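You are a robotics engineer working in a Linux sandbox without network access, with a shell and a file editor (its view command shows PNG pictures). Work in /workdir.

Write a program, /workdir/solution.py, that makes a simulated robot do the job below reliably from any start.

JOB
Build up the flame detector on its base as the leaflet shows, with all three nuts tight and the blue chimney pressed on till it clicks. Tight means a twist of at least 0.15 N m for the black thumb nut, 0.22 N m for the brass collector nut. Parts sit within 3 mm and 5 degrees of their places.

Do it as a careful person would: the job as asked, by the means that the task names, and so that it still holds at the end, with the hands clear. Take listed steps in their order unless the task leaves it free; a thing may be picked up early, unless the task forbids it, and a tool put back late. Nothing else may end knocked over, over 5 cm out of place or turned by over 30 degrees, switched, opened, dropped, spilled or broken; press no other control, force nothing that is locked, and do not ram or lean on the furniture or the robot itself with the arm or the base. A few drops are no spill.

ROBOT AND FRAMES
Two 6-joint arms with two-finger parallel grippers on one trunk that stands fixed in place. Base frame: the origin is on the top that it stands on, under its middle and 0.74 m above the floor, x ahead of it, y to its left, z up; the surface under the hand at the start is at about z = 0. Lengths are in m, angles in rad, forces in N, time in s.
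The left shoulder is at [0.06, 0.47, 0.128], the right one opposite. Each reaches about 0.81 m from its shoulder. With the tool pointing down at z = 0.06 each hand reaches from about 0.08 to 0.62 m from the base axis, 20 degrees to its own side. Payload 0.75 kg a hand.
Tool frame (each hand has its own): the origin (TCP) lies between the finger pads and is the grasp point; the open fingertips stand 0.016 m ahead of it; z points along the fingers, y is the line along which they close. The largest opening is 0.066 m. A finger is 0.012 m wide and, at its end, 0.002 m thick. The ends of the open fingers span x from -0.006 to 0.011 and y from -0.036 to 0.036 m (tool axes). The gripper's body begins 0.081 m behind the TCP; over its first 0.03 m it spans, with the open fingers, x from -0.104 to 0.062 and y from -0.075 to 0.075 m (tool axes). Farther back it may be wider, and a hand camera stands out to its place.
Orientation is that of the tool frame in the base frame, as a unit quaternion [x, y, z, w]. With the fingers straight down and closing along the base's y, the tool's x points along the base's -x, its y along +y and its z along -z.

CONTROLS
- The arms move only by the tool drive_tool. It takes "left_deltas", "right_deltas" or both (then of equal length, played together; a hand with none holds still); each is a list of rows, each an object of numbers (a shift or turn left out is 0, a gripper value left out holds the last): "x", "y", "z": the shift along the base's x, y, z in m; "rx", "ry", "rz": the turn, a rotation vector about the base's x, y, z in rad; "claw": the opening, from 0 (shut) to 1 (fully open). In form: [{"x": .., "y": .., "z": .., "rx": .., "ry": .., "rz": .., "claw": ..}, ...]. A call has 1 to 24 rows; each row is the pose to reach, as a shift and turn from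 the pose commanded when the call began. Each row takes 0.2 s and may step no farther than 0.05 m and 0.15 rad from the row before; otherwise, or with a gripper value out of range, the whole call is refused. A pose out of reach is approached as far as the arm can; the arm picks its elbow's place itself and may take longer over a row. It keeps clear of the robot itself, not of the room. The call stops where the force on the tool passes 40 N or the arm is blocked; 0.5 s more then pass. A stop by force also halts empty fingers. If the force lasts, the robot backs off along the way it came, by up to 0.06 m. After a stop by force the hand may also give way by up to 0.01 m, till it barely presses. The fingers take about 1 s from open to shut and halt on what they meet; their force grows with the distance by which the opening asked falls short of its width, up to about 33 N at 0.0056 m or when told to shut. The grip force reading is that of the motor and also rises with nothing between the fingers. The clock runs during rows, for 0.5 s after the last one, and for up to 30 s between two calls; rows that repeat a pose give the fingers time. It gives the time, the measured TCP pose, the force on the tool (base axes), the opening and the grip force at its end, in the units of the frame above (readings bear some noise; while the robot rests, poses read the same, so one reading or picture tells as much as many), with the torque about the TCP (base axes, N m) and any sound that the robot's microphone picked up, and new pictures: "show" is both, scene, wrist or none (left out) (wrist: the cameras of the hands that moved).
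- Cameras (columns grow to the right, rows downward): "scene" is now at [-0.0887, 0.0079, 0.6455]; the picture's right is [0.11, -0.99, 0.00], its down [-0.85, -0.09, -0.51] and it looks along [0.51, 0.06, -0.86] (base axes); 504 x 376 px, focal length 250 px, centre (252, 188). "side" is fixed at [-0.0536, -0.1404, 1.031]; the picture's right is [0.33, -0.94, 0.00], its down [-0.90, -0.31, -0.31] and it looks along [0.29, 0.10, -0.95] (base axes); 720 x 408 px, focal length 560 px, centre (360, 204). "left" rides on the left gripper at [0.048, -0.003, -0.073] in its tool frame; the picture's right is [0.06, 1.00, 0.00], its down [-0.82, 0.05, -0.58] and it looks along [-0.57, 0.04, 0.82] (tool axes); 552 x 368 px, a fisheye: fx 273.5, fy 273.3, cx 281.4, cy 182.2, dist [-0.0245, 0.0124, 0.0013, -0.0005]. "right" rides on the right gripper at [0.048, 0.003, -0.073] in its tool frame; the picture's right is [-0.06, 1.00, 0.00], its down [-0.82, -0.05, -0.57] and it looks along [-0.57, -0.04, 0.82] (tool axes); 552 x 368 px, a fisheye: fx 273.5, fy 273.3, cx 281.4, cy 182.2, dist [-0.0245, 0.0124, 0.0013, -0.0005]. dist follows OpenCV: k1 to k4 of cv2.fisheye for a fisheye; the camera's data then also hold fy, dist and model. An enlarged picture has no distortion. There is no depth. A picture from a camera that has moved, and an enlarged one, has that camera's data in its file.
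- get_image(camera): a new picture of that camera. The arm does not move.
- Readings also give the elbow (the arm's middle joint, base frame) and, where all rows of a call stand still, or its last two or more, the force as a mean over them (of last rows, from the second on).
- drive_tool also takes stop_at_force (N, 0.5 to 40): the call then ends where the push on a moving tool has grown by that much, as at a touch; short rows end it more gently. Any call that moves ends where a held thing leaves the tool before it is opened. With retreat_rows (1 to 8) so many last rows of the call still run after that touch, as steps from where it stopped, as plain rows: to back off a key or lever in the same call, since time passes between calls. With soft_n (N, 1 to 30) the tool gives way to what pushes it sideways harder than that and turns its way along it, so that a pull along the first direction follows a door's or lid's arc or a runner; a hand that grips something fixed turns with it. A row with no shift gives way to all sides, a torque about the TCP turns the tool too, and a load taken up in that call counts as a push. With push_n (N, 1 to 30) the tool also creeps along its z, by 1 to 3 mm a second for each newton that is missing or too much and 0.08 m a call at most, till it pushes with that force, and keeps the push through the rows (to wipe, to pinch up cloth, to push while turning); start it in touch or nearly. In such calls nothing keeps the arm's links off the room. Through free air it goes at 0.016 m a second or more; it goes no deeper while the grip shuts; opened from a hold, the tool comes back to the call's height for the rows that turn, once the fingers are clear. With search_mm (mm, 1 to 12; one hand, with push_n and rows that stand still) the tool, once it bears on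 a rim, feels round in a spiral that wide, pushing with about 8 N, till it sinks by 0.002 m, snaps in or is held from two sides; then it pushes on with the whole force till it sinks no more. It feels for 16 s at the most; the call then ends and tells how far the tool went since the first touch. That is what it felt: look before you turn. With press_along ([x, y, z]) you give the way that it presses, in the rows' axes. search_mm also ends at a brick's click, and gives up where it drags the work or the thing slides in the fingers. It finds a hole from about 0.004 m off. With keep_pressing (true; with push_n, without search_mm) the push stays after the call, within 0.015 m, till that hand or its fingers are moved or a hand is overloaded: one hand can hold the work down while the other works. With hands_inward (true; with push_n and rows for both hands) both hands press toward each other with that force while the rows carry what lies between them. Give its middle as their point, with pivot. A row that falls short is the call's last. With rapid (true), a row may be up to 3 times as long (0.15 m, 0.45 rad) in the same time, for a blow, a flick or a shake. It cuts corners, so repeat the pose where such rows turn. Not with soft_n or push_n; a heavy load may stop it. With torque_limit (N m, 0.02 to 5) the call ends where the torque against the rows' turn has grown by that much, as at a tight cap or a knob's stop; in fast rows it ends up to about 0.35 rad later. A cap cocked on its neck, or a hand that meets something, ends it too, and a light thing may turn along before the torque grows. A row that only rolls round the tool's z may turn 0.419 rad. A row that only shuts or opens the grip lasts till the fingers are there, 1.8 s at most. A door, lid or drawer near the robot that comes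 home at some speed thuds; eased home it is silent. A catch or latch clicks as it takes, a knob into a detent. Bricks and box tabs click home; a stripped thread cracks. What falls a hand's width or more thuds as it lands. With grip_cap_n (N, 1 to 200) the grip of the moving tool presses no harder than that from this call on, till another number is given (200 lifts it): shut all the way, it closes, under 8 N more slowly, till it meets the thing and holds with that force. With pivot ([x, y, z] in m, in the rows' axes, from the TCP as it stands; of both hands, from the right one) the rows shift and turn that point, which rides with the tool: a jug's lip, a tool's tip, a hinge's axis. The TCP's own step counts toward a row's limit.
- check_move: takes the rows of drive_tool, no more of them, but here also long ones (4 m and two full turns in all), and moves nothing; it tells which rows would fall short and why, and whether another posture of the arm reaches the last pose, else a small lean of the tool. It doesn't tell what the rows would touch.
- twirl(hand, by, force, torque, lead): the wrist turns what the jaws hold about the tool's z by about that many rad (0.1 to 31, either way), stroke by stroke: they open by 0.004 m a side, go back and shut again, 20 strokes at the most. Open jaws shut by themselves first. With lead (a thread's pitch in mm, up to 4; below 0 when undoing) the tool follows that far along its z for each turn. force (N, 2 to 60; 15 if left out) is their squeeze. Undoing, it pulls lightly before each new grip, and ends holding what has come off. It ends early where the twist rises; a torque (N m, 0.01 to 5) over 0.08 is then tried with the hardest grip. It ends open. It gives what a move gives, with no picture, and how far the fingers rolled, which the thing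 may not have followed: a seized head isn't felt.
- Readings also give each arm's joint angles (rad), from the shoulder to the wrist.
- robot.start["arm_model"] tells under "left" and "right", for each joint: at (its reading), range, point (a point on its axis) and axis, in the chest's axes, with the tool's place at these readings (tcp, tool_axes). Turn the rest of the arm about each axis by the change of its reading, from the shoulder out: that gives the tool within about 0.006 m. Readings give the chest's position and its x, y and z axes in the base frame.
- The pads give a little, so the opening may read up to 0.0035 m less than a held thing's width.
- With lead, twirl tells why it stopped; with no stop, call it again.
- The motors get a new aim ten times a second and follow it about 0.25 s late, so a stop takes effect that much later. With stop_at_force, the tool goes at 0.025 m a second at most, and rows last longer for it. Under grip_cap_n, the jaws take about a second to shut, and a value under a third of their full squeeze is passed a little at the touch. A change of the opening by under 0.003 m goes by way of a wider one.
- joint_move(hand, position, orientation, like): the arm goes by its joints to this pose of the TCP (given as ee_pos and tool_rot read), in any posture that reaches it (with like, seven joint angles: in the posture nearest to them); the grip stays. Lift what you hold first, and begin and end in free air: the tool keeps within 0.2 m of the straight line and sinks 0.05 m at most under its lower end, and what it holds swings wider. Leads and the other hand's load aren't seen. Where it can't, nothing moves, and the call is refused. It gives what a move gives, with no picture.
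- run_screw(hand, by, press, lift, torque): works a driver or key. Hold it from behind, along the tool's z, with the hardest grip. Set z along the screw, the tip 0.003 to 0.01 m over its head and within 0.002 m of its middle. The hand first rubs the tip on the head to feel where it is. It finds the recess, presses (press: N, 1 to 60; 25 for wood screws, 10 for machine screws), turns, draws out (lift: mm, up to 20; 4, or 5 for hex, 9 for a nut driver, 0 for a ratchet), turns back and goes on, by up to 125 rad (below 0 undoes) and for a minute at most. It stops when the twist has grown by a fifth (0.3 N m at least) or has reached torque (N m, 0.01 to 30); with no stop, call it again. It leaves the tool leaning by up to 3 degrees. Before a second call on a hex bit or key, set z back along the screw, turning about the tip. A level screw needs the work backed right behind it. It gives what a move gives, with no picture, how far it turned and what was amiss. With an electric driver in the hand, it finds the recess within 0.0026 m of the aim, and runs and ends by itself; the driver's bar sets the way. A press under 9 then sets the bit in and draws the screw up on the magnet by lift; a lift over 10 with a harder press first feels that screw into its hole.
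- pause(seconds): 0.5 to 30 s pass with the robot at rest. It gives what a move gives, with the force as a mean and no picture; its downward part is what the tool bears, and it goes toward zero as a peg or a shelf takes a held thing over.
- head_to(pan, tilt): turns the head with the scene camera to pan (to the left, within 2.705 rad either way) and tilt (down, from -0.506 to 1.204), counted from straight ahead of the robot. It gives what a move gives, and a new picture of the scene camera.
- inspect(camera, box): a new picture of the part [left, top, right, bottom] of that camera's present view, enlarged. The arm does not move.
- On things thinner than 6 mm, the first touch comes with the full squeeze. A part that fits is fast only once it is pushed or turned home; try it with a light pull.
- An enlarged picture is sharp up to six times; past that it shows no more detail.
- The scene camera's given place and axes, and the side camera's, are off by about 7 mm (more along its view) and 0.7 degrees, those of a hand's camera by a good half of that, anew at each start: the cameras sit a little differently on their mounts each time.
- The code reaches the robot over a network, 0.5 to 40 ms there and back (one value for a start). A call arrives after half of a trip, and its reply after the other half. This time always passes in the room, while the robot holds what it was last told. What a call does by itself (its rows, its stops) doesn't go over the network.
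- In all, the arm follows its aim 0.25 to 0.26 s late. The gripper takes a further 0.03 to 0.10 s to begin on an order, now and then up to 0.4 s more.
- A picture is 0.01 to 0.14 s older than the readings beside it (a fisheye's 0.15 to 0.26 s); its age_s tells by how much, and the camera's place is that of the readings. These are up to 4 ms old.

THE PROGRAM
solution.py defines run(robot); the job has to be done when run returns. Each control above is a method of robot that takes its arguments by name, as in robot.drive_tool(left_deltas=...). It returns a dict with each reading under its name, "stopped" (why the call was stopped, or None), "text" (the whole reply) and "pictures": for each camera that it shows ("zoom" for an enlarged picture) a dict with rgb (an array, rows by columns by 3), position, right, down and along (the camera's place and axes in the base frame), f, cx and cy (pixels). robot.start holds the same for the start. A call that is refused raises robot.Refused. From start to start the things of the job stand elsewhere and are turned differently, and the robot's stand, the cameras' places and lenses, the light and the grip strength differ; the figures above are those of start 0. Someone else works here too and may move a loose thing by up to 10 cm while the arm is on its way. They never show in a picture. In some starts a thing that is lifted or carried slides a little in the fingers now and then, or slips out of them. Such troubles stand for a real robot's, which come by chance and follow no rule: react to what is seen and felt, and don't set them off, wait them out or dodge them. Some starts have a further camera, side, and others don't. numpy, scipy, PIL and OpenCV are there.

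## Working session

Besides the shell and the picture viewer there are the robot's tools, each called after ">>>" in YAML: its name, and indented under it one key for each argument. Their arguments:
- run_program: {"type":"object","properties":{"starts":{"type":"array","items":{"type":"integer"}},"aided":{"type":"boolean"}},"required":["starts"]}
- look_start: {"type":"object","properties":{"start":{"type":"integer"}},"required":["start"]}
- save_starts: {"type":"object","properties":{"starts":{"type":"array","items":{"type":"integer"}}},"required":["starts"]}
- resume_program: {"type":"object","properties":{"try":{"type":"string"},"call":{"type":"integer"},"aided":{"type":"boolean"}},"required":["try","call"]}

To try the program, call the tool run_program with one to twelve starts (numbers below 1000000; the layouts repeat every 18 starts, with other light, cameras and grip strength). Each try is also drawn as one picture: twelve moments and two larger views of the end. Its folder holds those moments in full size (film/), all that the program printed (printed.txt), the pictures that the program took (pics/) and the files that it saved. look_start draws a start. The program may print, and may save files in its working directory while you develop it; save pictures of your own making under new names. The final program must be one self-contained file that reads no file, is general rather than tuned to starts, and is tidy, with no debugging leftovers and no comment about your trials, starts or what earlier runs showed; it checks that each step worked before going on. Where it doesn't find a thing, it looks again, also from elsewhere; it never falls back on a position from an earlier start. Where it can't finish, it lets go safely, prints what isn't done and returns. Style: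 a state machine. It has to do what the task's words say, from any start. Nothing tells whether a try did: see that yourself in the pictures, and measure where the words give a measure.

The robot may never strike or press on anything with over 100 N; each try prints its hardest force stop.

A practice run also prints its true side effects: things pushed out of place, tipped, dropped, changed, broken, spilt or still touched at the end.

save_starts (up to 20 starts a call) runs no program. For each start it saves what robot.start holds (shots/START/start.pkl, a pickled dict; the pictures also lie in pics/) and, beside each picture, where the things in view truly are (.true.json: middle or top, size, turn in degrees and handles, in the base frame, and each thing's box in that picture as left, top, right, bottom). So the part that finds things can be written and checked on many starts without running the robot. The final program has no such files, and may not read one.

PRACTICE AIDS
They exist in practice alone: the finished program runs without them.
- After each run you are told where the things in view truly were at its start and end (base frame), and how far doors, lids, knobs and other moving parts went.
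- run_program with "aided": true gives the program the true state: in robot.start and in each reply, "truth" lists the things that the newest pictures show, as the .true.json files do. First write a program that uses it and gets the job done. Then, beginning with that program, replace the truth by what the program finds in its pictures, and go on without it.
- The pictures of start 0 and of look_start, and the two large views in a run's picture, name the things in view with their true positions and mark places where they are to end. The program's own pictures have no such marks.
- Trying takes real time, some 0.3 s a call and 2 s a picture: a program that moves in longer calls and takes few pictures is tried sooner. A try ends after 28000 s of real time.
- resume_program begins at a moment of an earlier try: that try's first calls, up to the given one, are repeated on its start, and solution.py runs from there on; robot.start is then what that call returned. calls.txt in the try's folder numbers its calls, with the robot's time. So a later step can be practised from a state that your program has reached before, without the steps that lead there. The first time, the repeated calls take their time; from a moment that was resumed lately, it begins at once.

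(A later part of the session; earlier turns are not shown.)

```bash
cd /workdir && cat src/a_geometry.py src/b_parts.py
```

```text
from copy import copy
from functools import lru_cache

import cv2
import numpy as np
from scipy.linalg import block_diag
from scipy.ndimage import median_filter
from scipy.optimize import least_squares
from scipy.spatial import ConvexHull
from scipy.spatial.transform import Rotation

MM = 0.001
DEG = np.pi / 180
X, Y, Z = np.eye(3)


# ---------------------------------------------------------------------------
# Poses (4 x 4 matrices)
# ---------------------------------------------------------------------------

def unit(v):
    return np.asarray(v, float) / (np.linalg.norm(v) + 1e-12)


def rot(vector):
    return Rotation.from_rotvec(np.array(vector, float)).as_matrix()


def rotvec(R):
    return Rotation.from_matrix(R).as_rotvec()


def pose(p=(0, 0, 0), R=np.eye(3)):
    T = np.eye(4)
    T[:3, :3], T[:3, 3] = R, p
    return T


def inv(T):
    return pose(-T[:3, :3].T @ T[:3, 3], T[:3, :3].T)


def apply(T, points):
    return np.asarray(points, float) @ T[:3, :3].T + T[:3, 3]


def shifted(T, shift):
    return pose(T[:3, 3] + shift, T[:3, :3])


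def nudged(T, step):
    """T shifted by step[:3] and turned about its own origin by step[3:]."""
    return pose(T[:3, 3] + step[:3], rot(step[3:]) @ T[:3, :3])


def gap(T, goal):
    """The step that takes T to goal."""
    return np.r_[goal[:3, 3] - T[:3, 3], rotvec(goal[:3, :3] @ T[:3, :3].T)]


def angle(a, b):
    return np.arctan2(np.linalg.norm(np.cross(a, b)), np.dot(a, b))


def swing(a, b):
    """The shortest rotation that turns direction a into direction b."""
    axis = np.cross(unit(a), unit(b))
    if np.linalg.norm(axis) < 1e-6:
        axis = np.cross(a, [0.6, 0.8, 0.01])
    return rot(unit(axis) * angle(a, b))


def wrap(a):
    return (a + np.pi) % (2 * np.pi) - np.pi


def heading(v):
    return np.arctan2(v[1], v[0])


def level(direction):
    return np.array([np.cos(direction), np.sin(direction), 0.0])


def about_z(a):
    return np.array([[np.cos(a), -np.sin(a), 0], [np.sin(a), np.cos(a), 0], [0, 0, 1]])


def about_y(a):
    return np.array([[np.cos(a), 0, np.sin(a)], [0, 1, 0], [-np.sin(a), 0, np.cos(a)]])


def all_round(count):
    return np.arange(count) * 2 * np.pi / count


def grid(*axes):
    return np.stack(np.meshgrid(*axes), -1).reshape(-1, len(axes)).astype(float)


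def length(v):
    return float(np.linalg.norm(v))


def levelled(T, z):
    return pose([T[0, 3], T[1, 3], z], about_z(heading(T[:3, 0])))


# ---------------------------------------------------------------------------
# Solids: each gives the edges that an eye would see, what it hides and how far points are from it
# ---------------------------------------------------------------------------

def segment(a, b, spacing):
    count = max(1, int(np.linalg.norm(b - a) / spacing))
    along = (np.arange(count)[:, None] + 0.5) / count
    return a + along * (b - a), np.tile(unit(b - a), (count, 1))


def circle(centre, radius, spacing):
    count = max(8, int(2 * np.pi * radius / spacing))
    a = (np.arange(count) + 0.5) * 2 * np.pi / count
    c, s, o = np.cos(a), np.sin(a), np.zeros(count)
    return centre + radius * np.c_[c, s, o], np.c_[-s, c, o]


def joined(pieces):
    pieces = pieces or [(np.zeros((0, 3)), np.zeros((0, 3)))]
    return np.vstack([p for p, _ in pieces]), np.vstack([d for _, d in pieces])


class Turned:
    """A solid of revolution about z. The closed outline is given as (radius, z) in mm,
    anticlockwise; a third entry marks a corner that shows no edge."""

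    def __init__(self, outline):
        self.outline = np.array([corner[:2] for corner in outline], float) * MM
        self.sharp = [len(corner) == 2 and corner[0] > 0 for corner in outline]
        radius, heights = self.outline[:, 0].max(), self.outline[:, 1]
        self.corners = grid([-radius, radius], [-radius, radius], [heights.min(), heights.max()])

    def edges(self, eye, spacing):
        pieces = [circle(z * Z, r, spacing) for (r, z), sharp in zip(self.outline, self.sharp) if sharp]
        reach, towards = np.hypot(eye[0], eye[1]), heading(eye)
        for (r0, z0), (r1, z1) in zip(self.outline, np.roll(self.outline, -1, 0)):
            if z1 - z0 < 1.5 * MM or min(r0, r1) == 0:
                continue
            radius_at_eye = r0 + (r1 - r0) * (eye[2] - z0) / (z1 - z0)
            if abs(radius_at_eye) < reach:
                for side in (-1, 1):
                    out = level(towards + side * np.arccos(radius_at_eye / reach))
                    pieces.append(segment(r0 * out + z0 * Z, r1 * out + z1 * Z, spacing))
        return joined(pieces)

    def hides(self, points, eye):
        ray = eye - points
        ray /= np.linalg.norm(ray, axis=1)[:, None]
        ray[:, 2] += 1e-9
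        (r0, z0), (r1, z1) = self.outline.T, np.roll(self.outline, -1, 0).T
        px, py, pz, dx, dy, dz = [v[:, None] for v in (*points.T, *ray.T)]
        flat, near = np.abs(z1 - z0) < 1e-7, 0.35 * MM
        t = (z0[flat] - pz) / dz
        r = np.hypot(px + t * dx, py + t * dy)
        hit = ((t > near) & (r > np.minimum(r0, r1)[flat]) & (r < np.maximum(r0, r1)[flat])).any(1)
        r0, z0, r1, z1 = r0[~flat], z0[~flat], r1[~flat], z1[~flat]
        slope = (r1 - r0) / (z1 - z0)
        here = r0 + slope * (pz - z0)
        a = dx ** 2 + dy ** 2 - (slope * dz) ** 2 + 1e-12
        b = px * dx + py * dy - here * slope * dz
        disc = b ** 2 - a * (px ** 2 + py ** 2 - here ** 2)
        for side in (-1, 1):
            t = (-b + side * np.sqrt(np.maximum(disc, 0))) / a
            z = pz + t * dz
            hit |= ((disc > 1e-12) & (t > near) & (z > np.minimum(z0, z1)) & (z < np.maximum(z0, z1))).any(1)
        return hit

    def distance(self, points):
        (r0, z0), (r1, z1) = self.outline.T, np.roll(self.outline, -1, 0).T
        rising = z1 > z0
        out = np.hypot(points[:, :1], points[:, 1:2]) - np.maximum(r0, r1)[rising]
        beyond = np.maximum(z0[rising] - points[:, 2:], points[:, 2:] - z1[rising])
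        return (np.hypot(out.clip(0), beyond.clip(0)) + np.maximum(out, beyond).clip(None, 0)).min(1)


class Convex:
    """A solid bounded by planes: normals . x <= limits."""

    def crossed(self, points, rays, shrink):
        speed = rays @ self.normals.T + 1e-15
        t = (self.limits - shrink - points @ self.normals.T) / speed
        return np.where(speed < 0, t, 0).max(1).clip(0) < np.where(speed > 0, t, 1).min(1).clip(None, 1)

    def distance(self, points):
        return (points @ self.normals.T - self.limits).max(1)


class Prism(Convex):
    """A convex polygon (anticlockwise, mm) drawn out along z, with through holes (x, y, radius)."""

    def __init__(self, corners, bottom, top, holes=(), foot_shows=True):
        self.plan = np.array(corners, float) * MM
        self.bottom, self.top, self.foot_shows = bottom * MM, top * MM, foot_shows
        self.corners = np.array([(*corner, z) for corner in self.plan for z in (self.bottom, self.top)])
        self.holes = np.array(holes, float).reshape(-1, 3) * MM
        side = np.roll(self.plan, -1, 0) - self.plan
        out = np.c_[side[:, 1], -side[:, 0], np.zeros(len(side))] / np.linalg.norm(side, axis=1)[:, None]
        self.normals = np.vstack([out, Z, -Z])
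        self.limits = np.r_[(out[:, :2] * self.plan).sum(1), self.top, -self.bottom]

    def edges(self, eye, spacing):
        pieces = []
        for a, b in zip(self.plan, np.roll(self.plan, -1, 0)):
            pieces.append(segment(np.r_[a, self.top], np.r_[b, self.top], spacing))
            if self.foot_shows or eye[2] < self.bottom:
                pieces.append(segment(np.r_[a, self.bottom], np.r_[b, self.bottom], spacing))
            if self.top - self.bottom > 3 * MM:
                pieces.append(segment(np.r_[a, self.bottom], np.r_[a, self.top], spacing))
        face = self.top if eye[2] > self.top else self.bottom
        pieces += [circle(np.array([x, y, face]), r, spacing / 2) for x, y, r in self.holes]
        return joined(pieces)

    def hides(self, points, eye):
        ray = eye - points
        hit = self.crossed(points, ray, 0.05 * MM)
        ends = [points[:, :2] + ray[:, :2] * np.maximum((z - points[:, 2:]) / (ray[:, 2:] + 1e-12), 0)
                for z in (self.bottom, self.top)]
        for x, y, r in self.holes:
            hit &= np.maximum(*[np.hypot(e[:, 0] - x, e[:, 1] - y) for e in ends]) > r + 0.02 * MM
        return hit


class Hull(Convex):
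    """The convex hull of corners (mm), with the edges between the given pairs of them."""

    def __init__(self, corners, pairs=()):
        self.corners, self.pairs = np.array(corners, float) * MM, pairs
        faces = ConvexHull(self.corners).equations
        self.normals, self.limits = faces[:, :3], -faces[:, 3]

    def edges(self, eye, spacing):
        return joined([segment(self.corners[a], self.corners[b], spacing) for a, b in self.pairs])

    def hides(self, points, eye):
        return self.crossed(points, eye - points, 0.2 * MM)


def rectangle(x0, x1, y0, y1):
    return [(x0, y0), (x1, y0), (x1, y1), (x0, y1)]


def hexagon(radius):
    return [radius * level(k * np.pi / 3)[:2] for k in range(6)]


def cylinder(radius, bottom, top):
    return Turned([(0, bottom), (radius, bottom), (radius, top), (0, top)])


class Body:
    """Solids that move together, each with its pose in the body's frame."""

    def __init__(self, *members):
        self.members = [m if isinstance(m, tuple) else (m, np.eye(4)) for m in members]
        self.corners = np.vstack([apply(T, solid.corners) for solid, T in self.members])

    def edges(self, eye, spacing):
        pieces = []
        for solid, T in self.members:
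            points, directions = solid.edges(apply(inv(T), eye), spacing)
            pieces.append((apply(T, points), directions @ T[:3, :3].T))
        return joined(pieces)

    def hides(self, points, eye):
        hit = np.zeros(len(points), bool)
        for solid, T in self.members:
            back = inv(T)
            hit |= solid.hides(apply(back, points), apply(back, eye))
        return hit

    def distance(self, points):
        return np.min([solid.distance(apply(inv(T), points)) for solid, T in self.members], axis=0)


class Screen:
    """A solid that hides what lies behind it but whose own edges are not used."""

    def __init__(self, solid):
        self.hides, self.distance, self.corners = solid.hides, solid.distance, solid.corners

    def edges(self, eye, spacing):
        return joined([])


def at(x=0.0, y=0.0, z=0.0, R=np.eye(3)):
    return pose(np.array([x, y, z]) * MM, R)


# ---------------------------------------------------------------------------
# The things of the job (mm; each stands on its origin with z up, as it is fitted)
# ---------------------------------------------------------------------------

STUDS = [(8, -48), (8, 48)]
STUD_HOLES = [(x, y, 3.75) for x, y in STUDS]
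STUD = Turned([(0, 40), (3, 40), (3, 55), (2, 56), (0, 56)])
GAS_FITTING = Screen(Prism(rectangle(-43, -20, -6, 6), 16, 30))
BASE = Body(Prism(rectangle(-45, 45, -80, 80), 0, 10), Prism(rectangle(-25, 25, -60, 60), 10, 40),
            Turned([(3.3, 40, 0), (8, 40), (8, 47.6), (7.6, 48), (4.3, 48), (3.3, 47)]),
            *[(STUD, at(x, y)) for x, y in STUDS], (GAS_FITTING, at(0, 28)), (GAS_FITTING, at(0, -28)))
BASE_FEET = 4 * MM

BOARD = Prism(rectangle(-80, 80, -110, 110), 0, 10)
HOUSING_BOARD = Body(BOARD, (cylinder(8, 10, 25), at(0, -75)), Screen(Prism(rectangle(-54, -18, -12, 88), 10, 18)))
COLLECTOR_BOARD = Body(BOARD, (cylinder(11, 10, 32), at(42, 69)))
BOARD_RIM = Body(*[Prism(rectangle(*span), 0, 10) for span in (
    (-80, -79, -110, 110), (79, 80, -110, 110), (-80, 80, -110, -109), (-80, 80, 109, 110))])
BOARD_LABEL = Prism(rectangle(-79, -61, -80, 48), 9, 10)

POLE = Body(cylinder(55, 0, 6), cylinder(44, 0, 30), (cylinder(28, 0, 560), at(R=about_y(-15 * DEG))))
FOOT_PLATE = [107 * level(a + np.pi / 8)[:2] for a in all_round(8)]
ARM_FOOT = Body(Prism(FOOT_PLATE, 0, 7), Turned([(0, 7), (80, 7), (80, 17), (60, 30), (60, 170), (0, 170)]),
                Prism(rectangle(-260, -60, -62, 62), 0, 60))


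# Colours, as ranges of the logarithms of brightness (against the picture's usual), of red to green and of green to blue.
RED = (-9, 9), (0.4, 9), (-9, 9)
YELLOW = (-9, 9), (-9, 0.4), (0.35, 9)
BLUE = (-9, 9), (-9, -0.2), (-9, -0.28)
BLACK = (-9, -0.2), (-0.25, 0.35), (-0.25, 0.35)
WHITE = (0.22, 9), (-0.15, 0.15), (-0.2, 0.2)
STEEL = (-9, 9), (-0.3, 0.3), (-0.3, 0.3)


class Kind:
    """A sort of part. The fingers take it where it is width wide, at the height grip_at, with their tips one of the
    depths past that point and the point this far aside of the tool's axis. Flats are the headings of its flat sides."""

    def __init__(self, name, colour, body, width, grip_at, depths, aside=2, flats=(), keyed=False, two_ended=False):
        self.name, self.colour, self.body = name, colour, body
        self.flats, self.keyed, self.two_ended = np.array(flats), keyed, two_ended
        self.width, self.aside, self.depths = width * MM, aside * MM, np.array(depths) * MM
        self.waist = grip_at * MM * Z
        self.points = body.edges(-np.ones(3), 4 * MM)[0]
        low, high = self.points.min(0), self.points.max(0)
        self.middle, self.radius = (low + high) / 2, length(high - low) / 2
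        self.end_over_end = pose(2 * self.middle[2] * Z, np.diag([1.0, -1.0, -1.0]))

    def off_flat(self, direction):
        """The turn from this heading to the nearest flat side."""
        return min(wrap(self.flats - direction), key=abs, default=0.0)

    def upright(self, T):
        """The same pose, with the upper end of a two-ended part called its top."""
        return T @ self.end_over_end if self.two_ended and T[2, 2] < -0.3 else T

    def spins(self, T):
        """The pose turned about the part's axis in the ways that look nearly, but not quite, the same."""
        turns = (0, 180) if self.keyed else (0, -10, 10, -20, 20, 30) if len(self.flats) else (0,)
        return [T @ pose(R=about_z(turn * DEG)) for turn in turns]

    def rocked(self, T):
        """The pose tilted about the part's middle, by a little and by more, to all sides."""
        middle = apply(T, self.middle)
        return [pose(middle, rot(level(direction) * tilt * DEG)) @ pose(-middle) @ T
                for tilt in (12, 24) for direction in all_round(8)]

    def posed(self, middle, tilt, direction, spin=0.0):
        """The pose with its middle here and its axis tilted towards the direction."""
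        R = about_z(direction) @ about_y(tilt) @ about_z(spin)
        return pose(middle - R @ self.middle, R)

    def ways_to_lie(self, middle, count):
        """Poses in which the part may have come to rest: on an end, on its side, or leaning on an edge."""
        if self.keyed:
            return [self.posed(middle, tilt, direction) for direction in all_round(3 * count)
                    for tilt in ((0,) if self.two_ended else (0, 105 * DEG, -105 * DEG))]
        ends = [self.posed(middle, tilt, 0) for tilt in ((0,) if self.two_ended else (0, np.pi))]
        tilts = (40, 90) if self.two_ended else (25, 55, 82, 98)
        return [U for T in ends for U in self.spins(T)] + [
            self.posed(middle, tilt * DEG, direction, np.pi / 2) for tilt in tilts for direction in all_round(count)]


JET = Kind("flame jet", STEEL, Body(
    Turned([(0, 0.8), (3, 0.8), (3, 20, 0), (0, 20)]), Prism(hexagon(5.54), 20, 31),
    Hull([(*corner, z) for z, radius in ((31, 5.54), (31.5, 5)) for corner in hexagon(radius)],
         [(6 + k, 6 + (k + 1) % 6) for k in range(6)]),
    Turned([(0, 31), (2, 31.5), (1.2, 36, 0), (1.2, 40), (0, 40)])),
    width=10, grip_at=27, depths=(5, 3), flats=all_round(6) + np.pi / 6)
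GASKET = Kind("red gasket", RED, Body(
    Prism(rectangle(-23, 23, -58, 58), 0, 2, STUD_HOLES + [(0, 0, 8.75)], foot_shows=False)),
    width=46, grip_at=1, depths=(7, 4, 1), flats=(0, np.pi), keyed=True, two_ended=True)
HOUSING = Kind("detector housing", STEEL, Body(
    Prism(rectangle(-23, 23, -58, 58), 0, 5, STUD_HOLES),
    Turned([(9.5, 5, 0), (15, 5), (15, 51), (14, 52), (11.8, 52), (11.2, 51.2), (11.2, 48), (9.5, 48)]),
    Screen(Prism(rectangle(-32, -12, -5, 5), 17, 30))),
    width=30, grip_at=42, depths=(8, 5), keyed=True)
THUMB_NUT = Kind("black thumb nut", BLACK, Body(
    Turned([(3, 0), (7, 0), (7, 4, 0), (10.9, 4), (10.9, 13.5, 0), (10.43, 14), (4.3, 14), (3.05, 14)])),
    width=21.6, grip_at=9.5, depths=(4,), aside=0)
INSULATOR = Kind("white insulator", WHITE, Body(
    Turned([(7.1, 0), (10.4, 0), (10.8, 0.4), (10.8, 11.6), (10.4, 12), (7.1, 12), (6.3, 11.2), (6.3, 0.8)])),
    width=21.6, grip_at=8.5, depths=(3,), two_ended=True)
TUBE = Kind("collector tube", STEEL, Body(
    Turned([(4.8, 0, 0), (6, 0.6), (6, 37.5, 0), (10.5, 37.5), (10.5, 39.5), (6, 39.5), (6, 64.2), (5.4, 65),
            (4.8, 65)])),
    width=12, grip_at=52, depths=(8, 4))
BRASS_NUT = Kind("brass collector nut", YELLOW, Body(
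    Turned([(15.4, 0), (18, 0), (18, 14.5, 0), (18.9, 14.6), (18.9, 33.5, 0), (18, 34), (7.2, 34), (7.2, 30),
            (15.4, 30, 0)])),
    width=38, grip_at=25, depths=(7,), aside=0)
CHIMNEY = Kind("blue chimney", BLUE, Body(
    Turned([(6.3, 0), (12, 0), (12, 4), (10, 6), (10, 27.5), (9.5, 28), (6.3, 28)])),
    width=20, grip_at=17, depths=(7, 4))


class Step:
    """A step of the leaflet. Heights over the base: of the part's seat, of where it may be let go, of where it meets
    its mate (the part of an earlier step, or the base) and of where it is clear of all that stands beneath it.
    A twist or a click makes it fast."""

    def __init__(self, kind, seat, let_go, entry, clear=0, mate=None, place=(0, 0), twist=0.0, clicks=False):
        self.kind, self.mate, self.twist, self.clicks = kind, mate, twist, clicks
        self.seat, self.let_go, self.entry, self.clear = at(*place, seat), let_go * MM, entry * MM, max(clear, entry) * MM

    def raised(self, z):
        return pose([*self.seat[:2, 3], z])


STEPS = [Step(JET, 28, 29, 48),
         Step(GASKET, 40, 49, 56, clear=68),
         Step(HOUSING, 42, 42, 56, clear=68),
         Step(THUMB_NUT, 47.5, 54, 56, place=STUDS[0], twist=0.15),
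         Step(THUMB_NUT, 47.5, 54, 56, place=STUDS[1], twist=0.15),
         Step(INSULATOR, 90, 91, 94, mate=2),
         Step(TUBE, 64.5, 65, 102, mate=5),
         Step(INSULATOR, 104, 105, 129.5, mate=6),
         Step(BRASS_NUT, 86, 90, 99.5, clear=129.5, mate=2, twist=0.22),
         Step(CHIMNEY, 120, 121, 129.5, mate=6, clicks=True)]


class Thing:
    """A part and where it is; one that is caught on the assembly need not lie on anything."""

    def __init__(self, kind, T, caught=False):
        self.kind, self.T, self.caught = kind, T, caught

    @property
    def middle(self):
        return apply(self.T, self.kind.middle)

    @property
    def points(self):
        return apply(self.T, self.kind.points)
```

```bash
cd /workdir && cat src/c_vision.py
```

```text
# ---------------------------------------------------------------------------
# Fitting solids to the edges in a picture
# ---------------------------------------------------------------------------

FAINT, SHARP = 0.07, 0.12
EDGE_NOISE = 1.5


def camera_pose(picture):
    axes = np.column_stack([picture["right"], picture["down"], picture["along"]])
    return pose(picture["position"], Rotation.from_matrix(axes).as_matrix())


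class View:
    """An enlarged (pinhole) picture with the pose of its camera."""

    def __init__(self, picture, T):
        self.T, self.f, self.rgb = T, picture["f"], picture["rgb"]
        self.centre = np.array([picture["cx"], picture["cy"]]) - 0.5
        self.size = np.array(self.rgb.shape[1::-1])
        self.light = np.log(self.rgb.astype(np.float32) + 30)
        self.cache = {}

    def placed(self, T):
        """The same picture with its camera at another pose."""
        view = copy(self)
        view.T = T
        return view

    @property
    def eye(self):
        return self.T[:3, 3]

    def project(self, points):
        local = apply(inv(self.T), points)
        return self.centre + self.f * local[..., :2] / np.maximum(local[..., 2:], 1e-3)

    def ray(self, pixel):
        return self.T[:3, :3] @ np.r_[(np.asarray(pixel) - self.centre) / self.f, 1]

    def depth(self, point):
        return (point - self.eye) @ self.T[:3, 2]

    def on_level(self, pixel, z):
        ray = self.ray(pixel)
        return self.eye + ray * (z - self.eye[2]) / ray[2]

    def coloured(self, colour):
        """Where the picture has this colour."""
        if "tones" not in self.cache:
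            red, green, blue = cv2.split(cv2.blur(self.light, (3, 3)))
            brightness = (red + green + blue) / 3
            self.cache["tones"] = np.dstack([brightness - np.median(brightness), red - green, green - blue])
        return cv2.inRange(self.cache["tones"], *np.transpose(colour).astype(float)) > 0

    def covered(self, body, T, grow=0):
        """Where the body stands in the picture, grown by so many pixels."""
        eye, mask = apply(inv(T), self.eye), np.zeros(self.size[::-1], np.uint8)
        pixels = self.project(apply(T, body.corners))
        low, high = np.clip([pixels.min(0) - 3, pixels.max(0) + 3], 0, self.size).astype(int)
        if (high - low).min() > 2:
            count = np.minimum((high - low) // 2, 110)
            spots = grid(*[low[k] - 0.5 + (np.arange(count[k]) + 0.5) * (high - low)[k] / count[k] for k in (0, 1)])
            rays = np.c_[(spots - self.centre) / self.f, np.ones(len(spots))]
            hit = body.hides(apply(inv(T) @ self.T, 1.2 * rays), eye).reshape(count[::-1])
            mask[low[1]:high[1], low[0]:high[0]] = cv2.resize(hit.astype(np.uint8), tuple(high - low))
        return cv2.dilate(mask, np.ones((2 * grow + 1,) * 2)) > 0

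    def slopes(self, blur):
        """Brightness slopes along columns and rows, scaled so that a step reads as its height."""
        if blur not in self.cache:
            soft = cv2.GaussianBlur(self.light, (0, 0), blur)
            scale = np.hypot(blur, 1.0) * 2.5 / 8
            self.cache[blur] = [cv2.Sobel(soft, cv2.CV_32F, *d, scale=scale) for d in ((1, 0), (0, 1))]
        return self.cache[blur]

    def sharp(self):
        gx, gy = self.slopes(0.8)
        return (gx * gx + gy * gy).mean(2) > SHARP ** 2

    def directions(self, shrink):
        """Edge directions as doubled angles, near unit length on any clear edge."""
        if ("directions", shrink) not in self.cache:
            gx, gy = self.slopes(max(0.8, 0.45 * shrink))
            field = np.dstack([(gx * gx - gy * gy).mean(2), (2 * gx * gy).mean(2)])
            field /= (gx * gx + gy * gy).mean(2)[..., None] + FAINT ** 2
            if shrink > 1:
                rows, columns = self.size[::-1] // shrink * shrink
                field = cv2.resize(field[:rows, :columns], None, fx=1 / shrink, fy=1 / shrink,
                                   interpolation=cv2.INTER_AREA)
            self.cache["directions", shrink] = field
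        return self.cache["directions", shrink]


def outline(view, body, T, screens=(), step=5.0, clip=True):
    """The body's visible edge points: their places, pixels and normals in the picture."""
    eye = apply(inv(T), view.eye)
    points, directions = body.edges(eye, step * max(view.depth(T[:3, 3]), 0.03) / view.f)
    seen = ~body.hides(points, eye)
    points, directions = apply(T, points[seen]), directions[seen] @ T[:3, :3].T
    pixels = view.project(points)
    along = view.project(points + 1e-5 * directions) - pixels
    stretch = np.linalg.norm(along, axis=1)
    seen = stretch > 0.15 * 1e-5 * view.f / view.depth(T[:3, 3])
    if clip:
        seen &= ((pixels > 2) & (pixels < view.size - 3)).all(1)
    for other, U in screens:
        back = inv(U)
        seen &= ~other.hides(apply(back, points), apply(back, view.eye))
    normals = np.c_[along[:, 1], -along[:, 0]][seen] / stretch[seen, None]
    return points[seen], pixels[seen], normals


def sample(image, pixels):
    pixels = pixels.astype(np.float32)
    return cv2.remap(image, pixels[..., 0], pixels[..., 1], cv2.INTER_LINEAR, borderMode=cv2.BORDER_REPLICATE)


def nearest_edges(view, pixels, normals, reach):
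    """Along each normal, the offset (px) of the most likely edge, and how clear it is (0 to 1)."""
    stride = 0.5 if reach <= 3 else 1.0
    offsets = np.arange(-reach - stride, reach + 1.5 * stride, stride)
    spots = pixels[:, None] + offsets[None, :, None] * normals[:, None]
    gx, gy = [sample(g, spots) for g in view.slopes(0.8 if reach <= 4 else 1.5)]
    nx, ny = normals[:, None, None, 0], normals[:, None, None, 1]
    across, along = ((gx * nx + gy * ny) ** 2).mean(2), ((gy * nx - gx * ny) ** 2).mean(2)
    clear = np.maximum(across - 3 * along, 0) / (across + FAINT ** 2)
    height = np.sqrt(across)
    before, middle, after = height[:, :-2], height[:, 1:-1], height[:, 2:]
    merit = ((middle >= before) & (middle > after)) * clear[:, 1:-1] * middle ** 0.25
    merit *= np.exp(-0.5 * (offsets[1:-1] / (0.6 * reach)) ** 2)
    pick = np.arange(len(pixels)), merit.argmax(1)
    bend = np.minimum(before[pick] - 2 * middle[pick] + after[pick], -1e-6)
    offset = offsets[1:-1][pick[1]] + stride * np.clip(0.5 * (before[pick] - after[pick]) / bend, -0.5, 0.5)
    return offset, clear[:, 1:-1][pick] * (merit[pick] > 0)


def pixel_shifts(view, points, normals):
    """How far each edge point's pixel moves along its normal as the point moves (px per m)."""
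    local = apply(inv(view.T), points)
    slope = np.c_[normals, -(normals * local[:, :2]).sum(1) / local[:, 2]] * (view.f / local[:, 2:])
    return slope @ view.T[:3, :3].T


class Fit:
    """A pose, the share of the body's outline that was found there, and how many edge points that outline has."""

    def __init__(self, T, support=0.0, count=1000):
        self.T, self.support, self.count = T, support, count


class Belief:
    """How far a body may be from its expected pose: standard deviations, along these axes, of the place of one of
    its points and of its turn."""

    def __init__(self, shift, turn, axes=np.eye(3), point=np.zeros(3)):
        self.point = point
        self.scale = np.kron(np.eye(2), axes.T) / np.r_[np.broadcast_to(shift, 3), np.broadcast_to(turn, 3)][:, None]

    def stiffness(self, T):
        lever = np.block([[np.eye(3), np.cross(T[:3, :3] @ self.point, np.eye(3))], [np.zeros((3, 3)), np.eye(3)]])
        return lever.T @ self.scale.T @ self.scale @ lever


def edge_rows(view, body, T, screens, reach):
    """For the body's edge points: the places, how their pixels move with them, and the nearest edges."""
    points, pixels, normals = outline(view, body, T, screens)
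    if not len(points):
        return points, points, np.zeros(0), np.zeros(0)
    return points, pixel_shifts(view, points, normals), *nearest_edges(view, pixels, normals, reach)


def moving(points, shifts, T):
    """How the pixels move with a step of this pose."""
    return np.c_[shifts, np.cross(points - T[:3, 3], shifts)]


def robust_step(J, offset, clear, stiffness, pull, reach):
    """The step that best explains the offsets, and how well each edge point agrees with it."""
    step = np.zeros(len(pull))
    for scale in np.array([1, 0.5, 0.3, 0.3]) * reach:
        weight = clear / (1 + ((offset - J @ step) / scale) ** 2) ** 2 / (EDGE_NOISE * max(1, reach / 4)) ** 2
        step = np.linalg.solve(J.T @ (weight[:, None] * J) + stiffness, J.T @ (weight * offset) + pull)
    return step, clear * np.exp(-0.5 * (offset - J @ step) ** 2)


def fit(views, body, T, belief, screens=(), reaches=(10, 6, 4, 3, 2, 2), expected=None):
    """Draws the body's pose onto the edges in the views, held to the expected pose by the belief."""
    expected = T if expected is None else expected
    stiffness, support = belief.stiffness(expected), 0.0
    for reach in reaches:
        points, shifts, offset, clear = map(np.concatenate, zip(*[edge_rows(view, body, T, screens, reach)
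                                                                  for view in views]))
        if len(points) < 12:
            return Fit(T)
        step, agreed = robust_step(moving(points, shifts, T), offset, clear, stiffness,
                                   stiffness @ gap(T, expected), reach)
        T, support = nudged(T, step), agreed.mean()
    return Fit(T, support, len(points))


def fit_pair(own, watching, bodies, poses, beliefs, screens, reaches):
    """Fits two bodies at once in the views of two cameras. The third pose carries the watching camera, whose place is
    known only roughly. Gives a fit for each pose; the last one has the support of both bodies."""
    expected, mounts = poses, [inv(poses[2]) @ view.T for view in watching]
    stiffness = block_diag(*[belief.stiffness(T) for belief, T in zip(beliefs, expected)])
    for reach in reaches:
        rows = []
        for view in own + [view.placed(poses[2] @ mount) for view, mount in zip(watching, mounts)]:
            for k in (0, 1):
                points, shifts, offset, clear = edge_rows(view, bodies[k], poses[k],
                                                          [*screens, (bodies[1 - k], poses[1 - k])], reach)
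                J = np.zeros((len(points), 18))
                J[:, 6 * k:6 * k + 6] = moving(points, shifts, poses[k])
                J[:, 12:] = -moving(points, shifts, poses[2]) * (view not in own)
                rows.append((J, offset, clear, np.full(len(points), k)))
        J, offset, clear, owner = map(np.concatenate, zip(*rows))
        step, agreed = robust_step(J, offset, clear, stiffness,
                                   stiffness @ np.concatenate([gap(*pair) for pair in zip(poses, expected)]), reach)
        poses = [nudged(T, part) for T, part in zip(poses, step.reshape(3, 6))]
    return [Fit(T, agreed[which].sum() / max(which.sum(), 30)) for T, which in zip(poses, (owner == 0, owner == 1, owner >= 0))]


def firmness(view, body, T, screens=()):
    """The support that the body's outline has in its weakest direction: straight edges alone give little."""
    _, pixels, normals = outline(view, body, T, screens, 2.5)
    if len(pixels) < 12:
        return 0.0
    offset, clear = nearest_edges(view, pixels, normals, 2)
    facing = (normals @ np.array([level(a / 2)[:2] for a in all_round(8)]).T) ** 4
    return ((clear * np.exp(-0.5 * offset ** 2)) @ facing / (facing.sum(0) + 1)).min()


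def best(fits):
    """The fit with the most edges found beyond those that chance would give."""
    return max(fits, key=lambda found: (found.support - 0.15) * found.count)


def slide(view, body, T, radius, screens=(), peaks=1):
    """Slides the body's outline over the picture, up to radius (m) sideways.
    Gives the best places as (score, pose)."""
    _, pixels, normals = outline(view, body, T, screens, clip=False)
    if len(pixels) < 12:
        return []
    depth = view.depth(T[:3, 3])
    shrink = int(np.clip(np.ptp(pixels, axis=0).max() / 45, 1, 6))
    field = view.directions(shrink)
    reach = int(radius * view.f / depth / shrink) + 1
    cells = np.round((pixels + 0.5) / shrink - 0.5).astype(int)
    low, high = cells.min(0), cells.max(0) + 1
    if (high - low).max() > 600:
        return []
    stencil = np.zeros((*(high - low)[::-1], 2), np.float32)
    doubled = np.c_[normals[:, 0] ** 2 - normals[:, 1] ** 2, 2 * normals[:, 0] * normals[:, 1]]
    np.add.at(stencil, (cells[:, 1] - low[1], cells[:, 0] - low[0]), doubled / len(cells))
    window = cv2.warpAffine(field, np.c_[np.eye(2), reach - low], tuple(high - low + 2 * reach),
                            flags=cv2.INTER_NEAREST)
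    scores = cv2.matchTemplate(window, stencil, cv2.TM_CCORR)
    found = []
    for _ in range(peaks):
        _, score, _, place = cv2.minMaxLoc(scores)
        cv2.circle(scores, place, max(3, int((high - low).min() / 5)), -1, -1)
        pixel = view.project(T[:3, 3]) + (np.array(place) - reach) * shrink
        ray, old = view.ray(pixel), T[:3, 3] - view.eye
        found.append((score, pose(view.eye + unit(ray) * np.linalg.norm(old), T[:3, :3])))
    return found


def locate(view, body, guesses, radius, belief, screens=(), peaks=2, keep=5, adjust=lambda T: T):
    """Finds a body from rough guesses of its pose: slides each, then fits the best few."""
    hits = sorted((hit for T in guesses for hit in slide(view, body, T, radius, screens, peaks)),
                  key=lambda hit: -hit[0])
    fits = []
    for start in [adjust(T) for _, T in hits[:keep]]:
        rough = fit([view], body, start, belief, screens, (12, 8, 6, 4, 3))
        fits.append(fit([view], body, rough.T, belief, screens, (3, 2, 2), start))
    return best(fits + [Fit(guesses[0])])


def nearer_and_farther(view, T, shares=(0.93, 1.0, 1.07)):
    return [pose(view.eye + share * (T[:3, 3] - view.eye), T[:3, :3]) for share in shares]
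```

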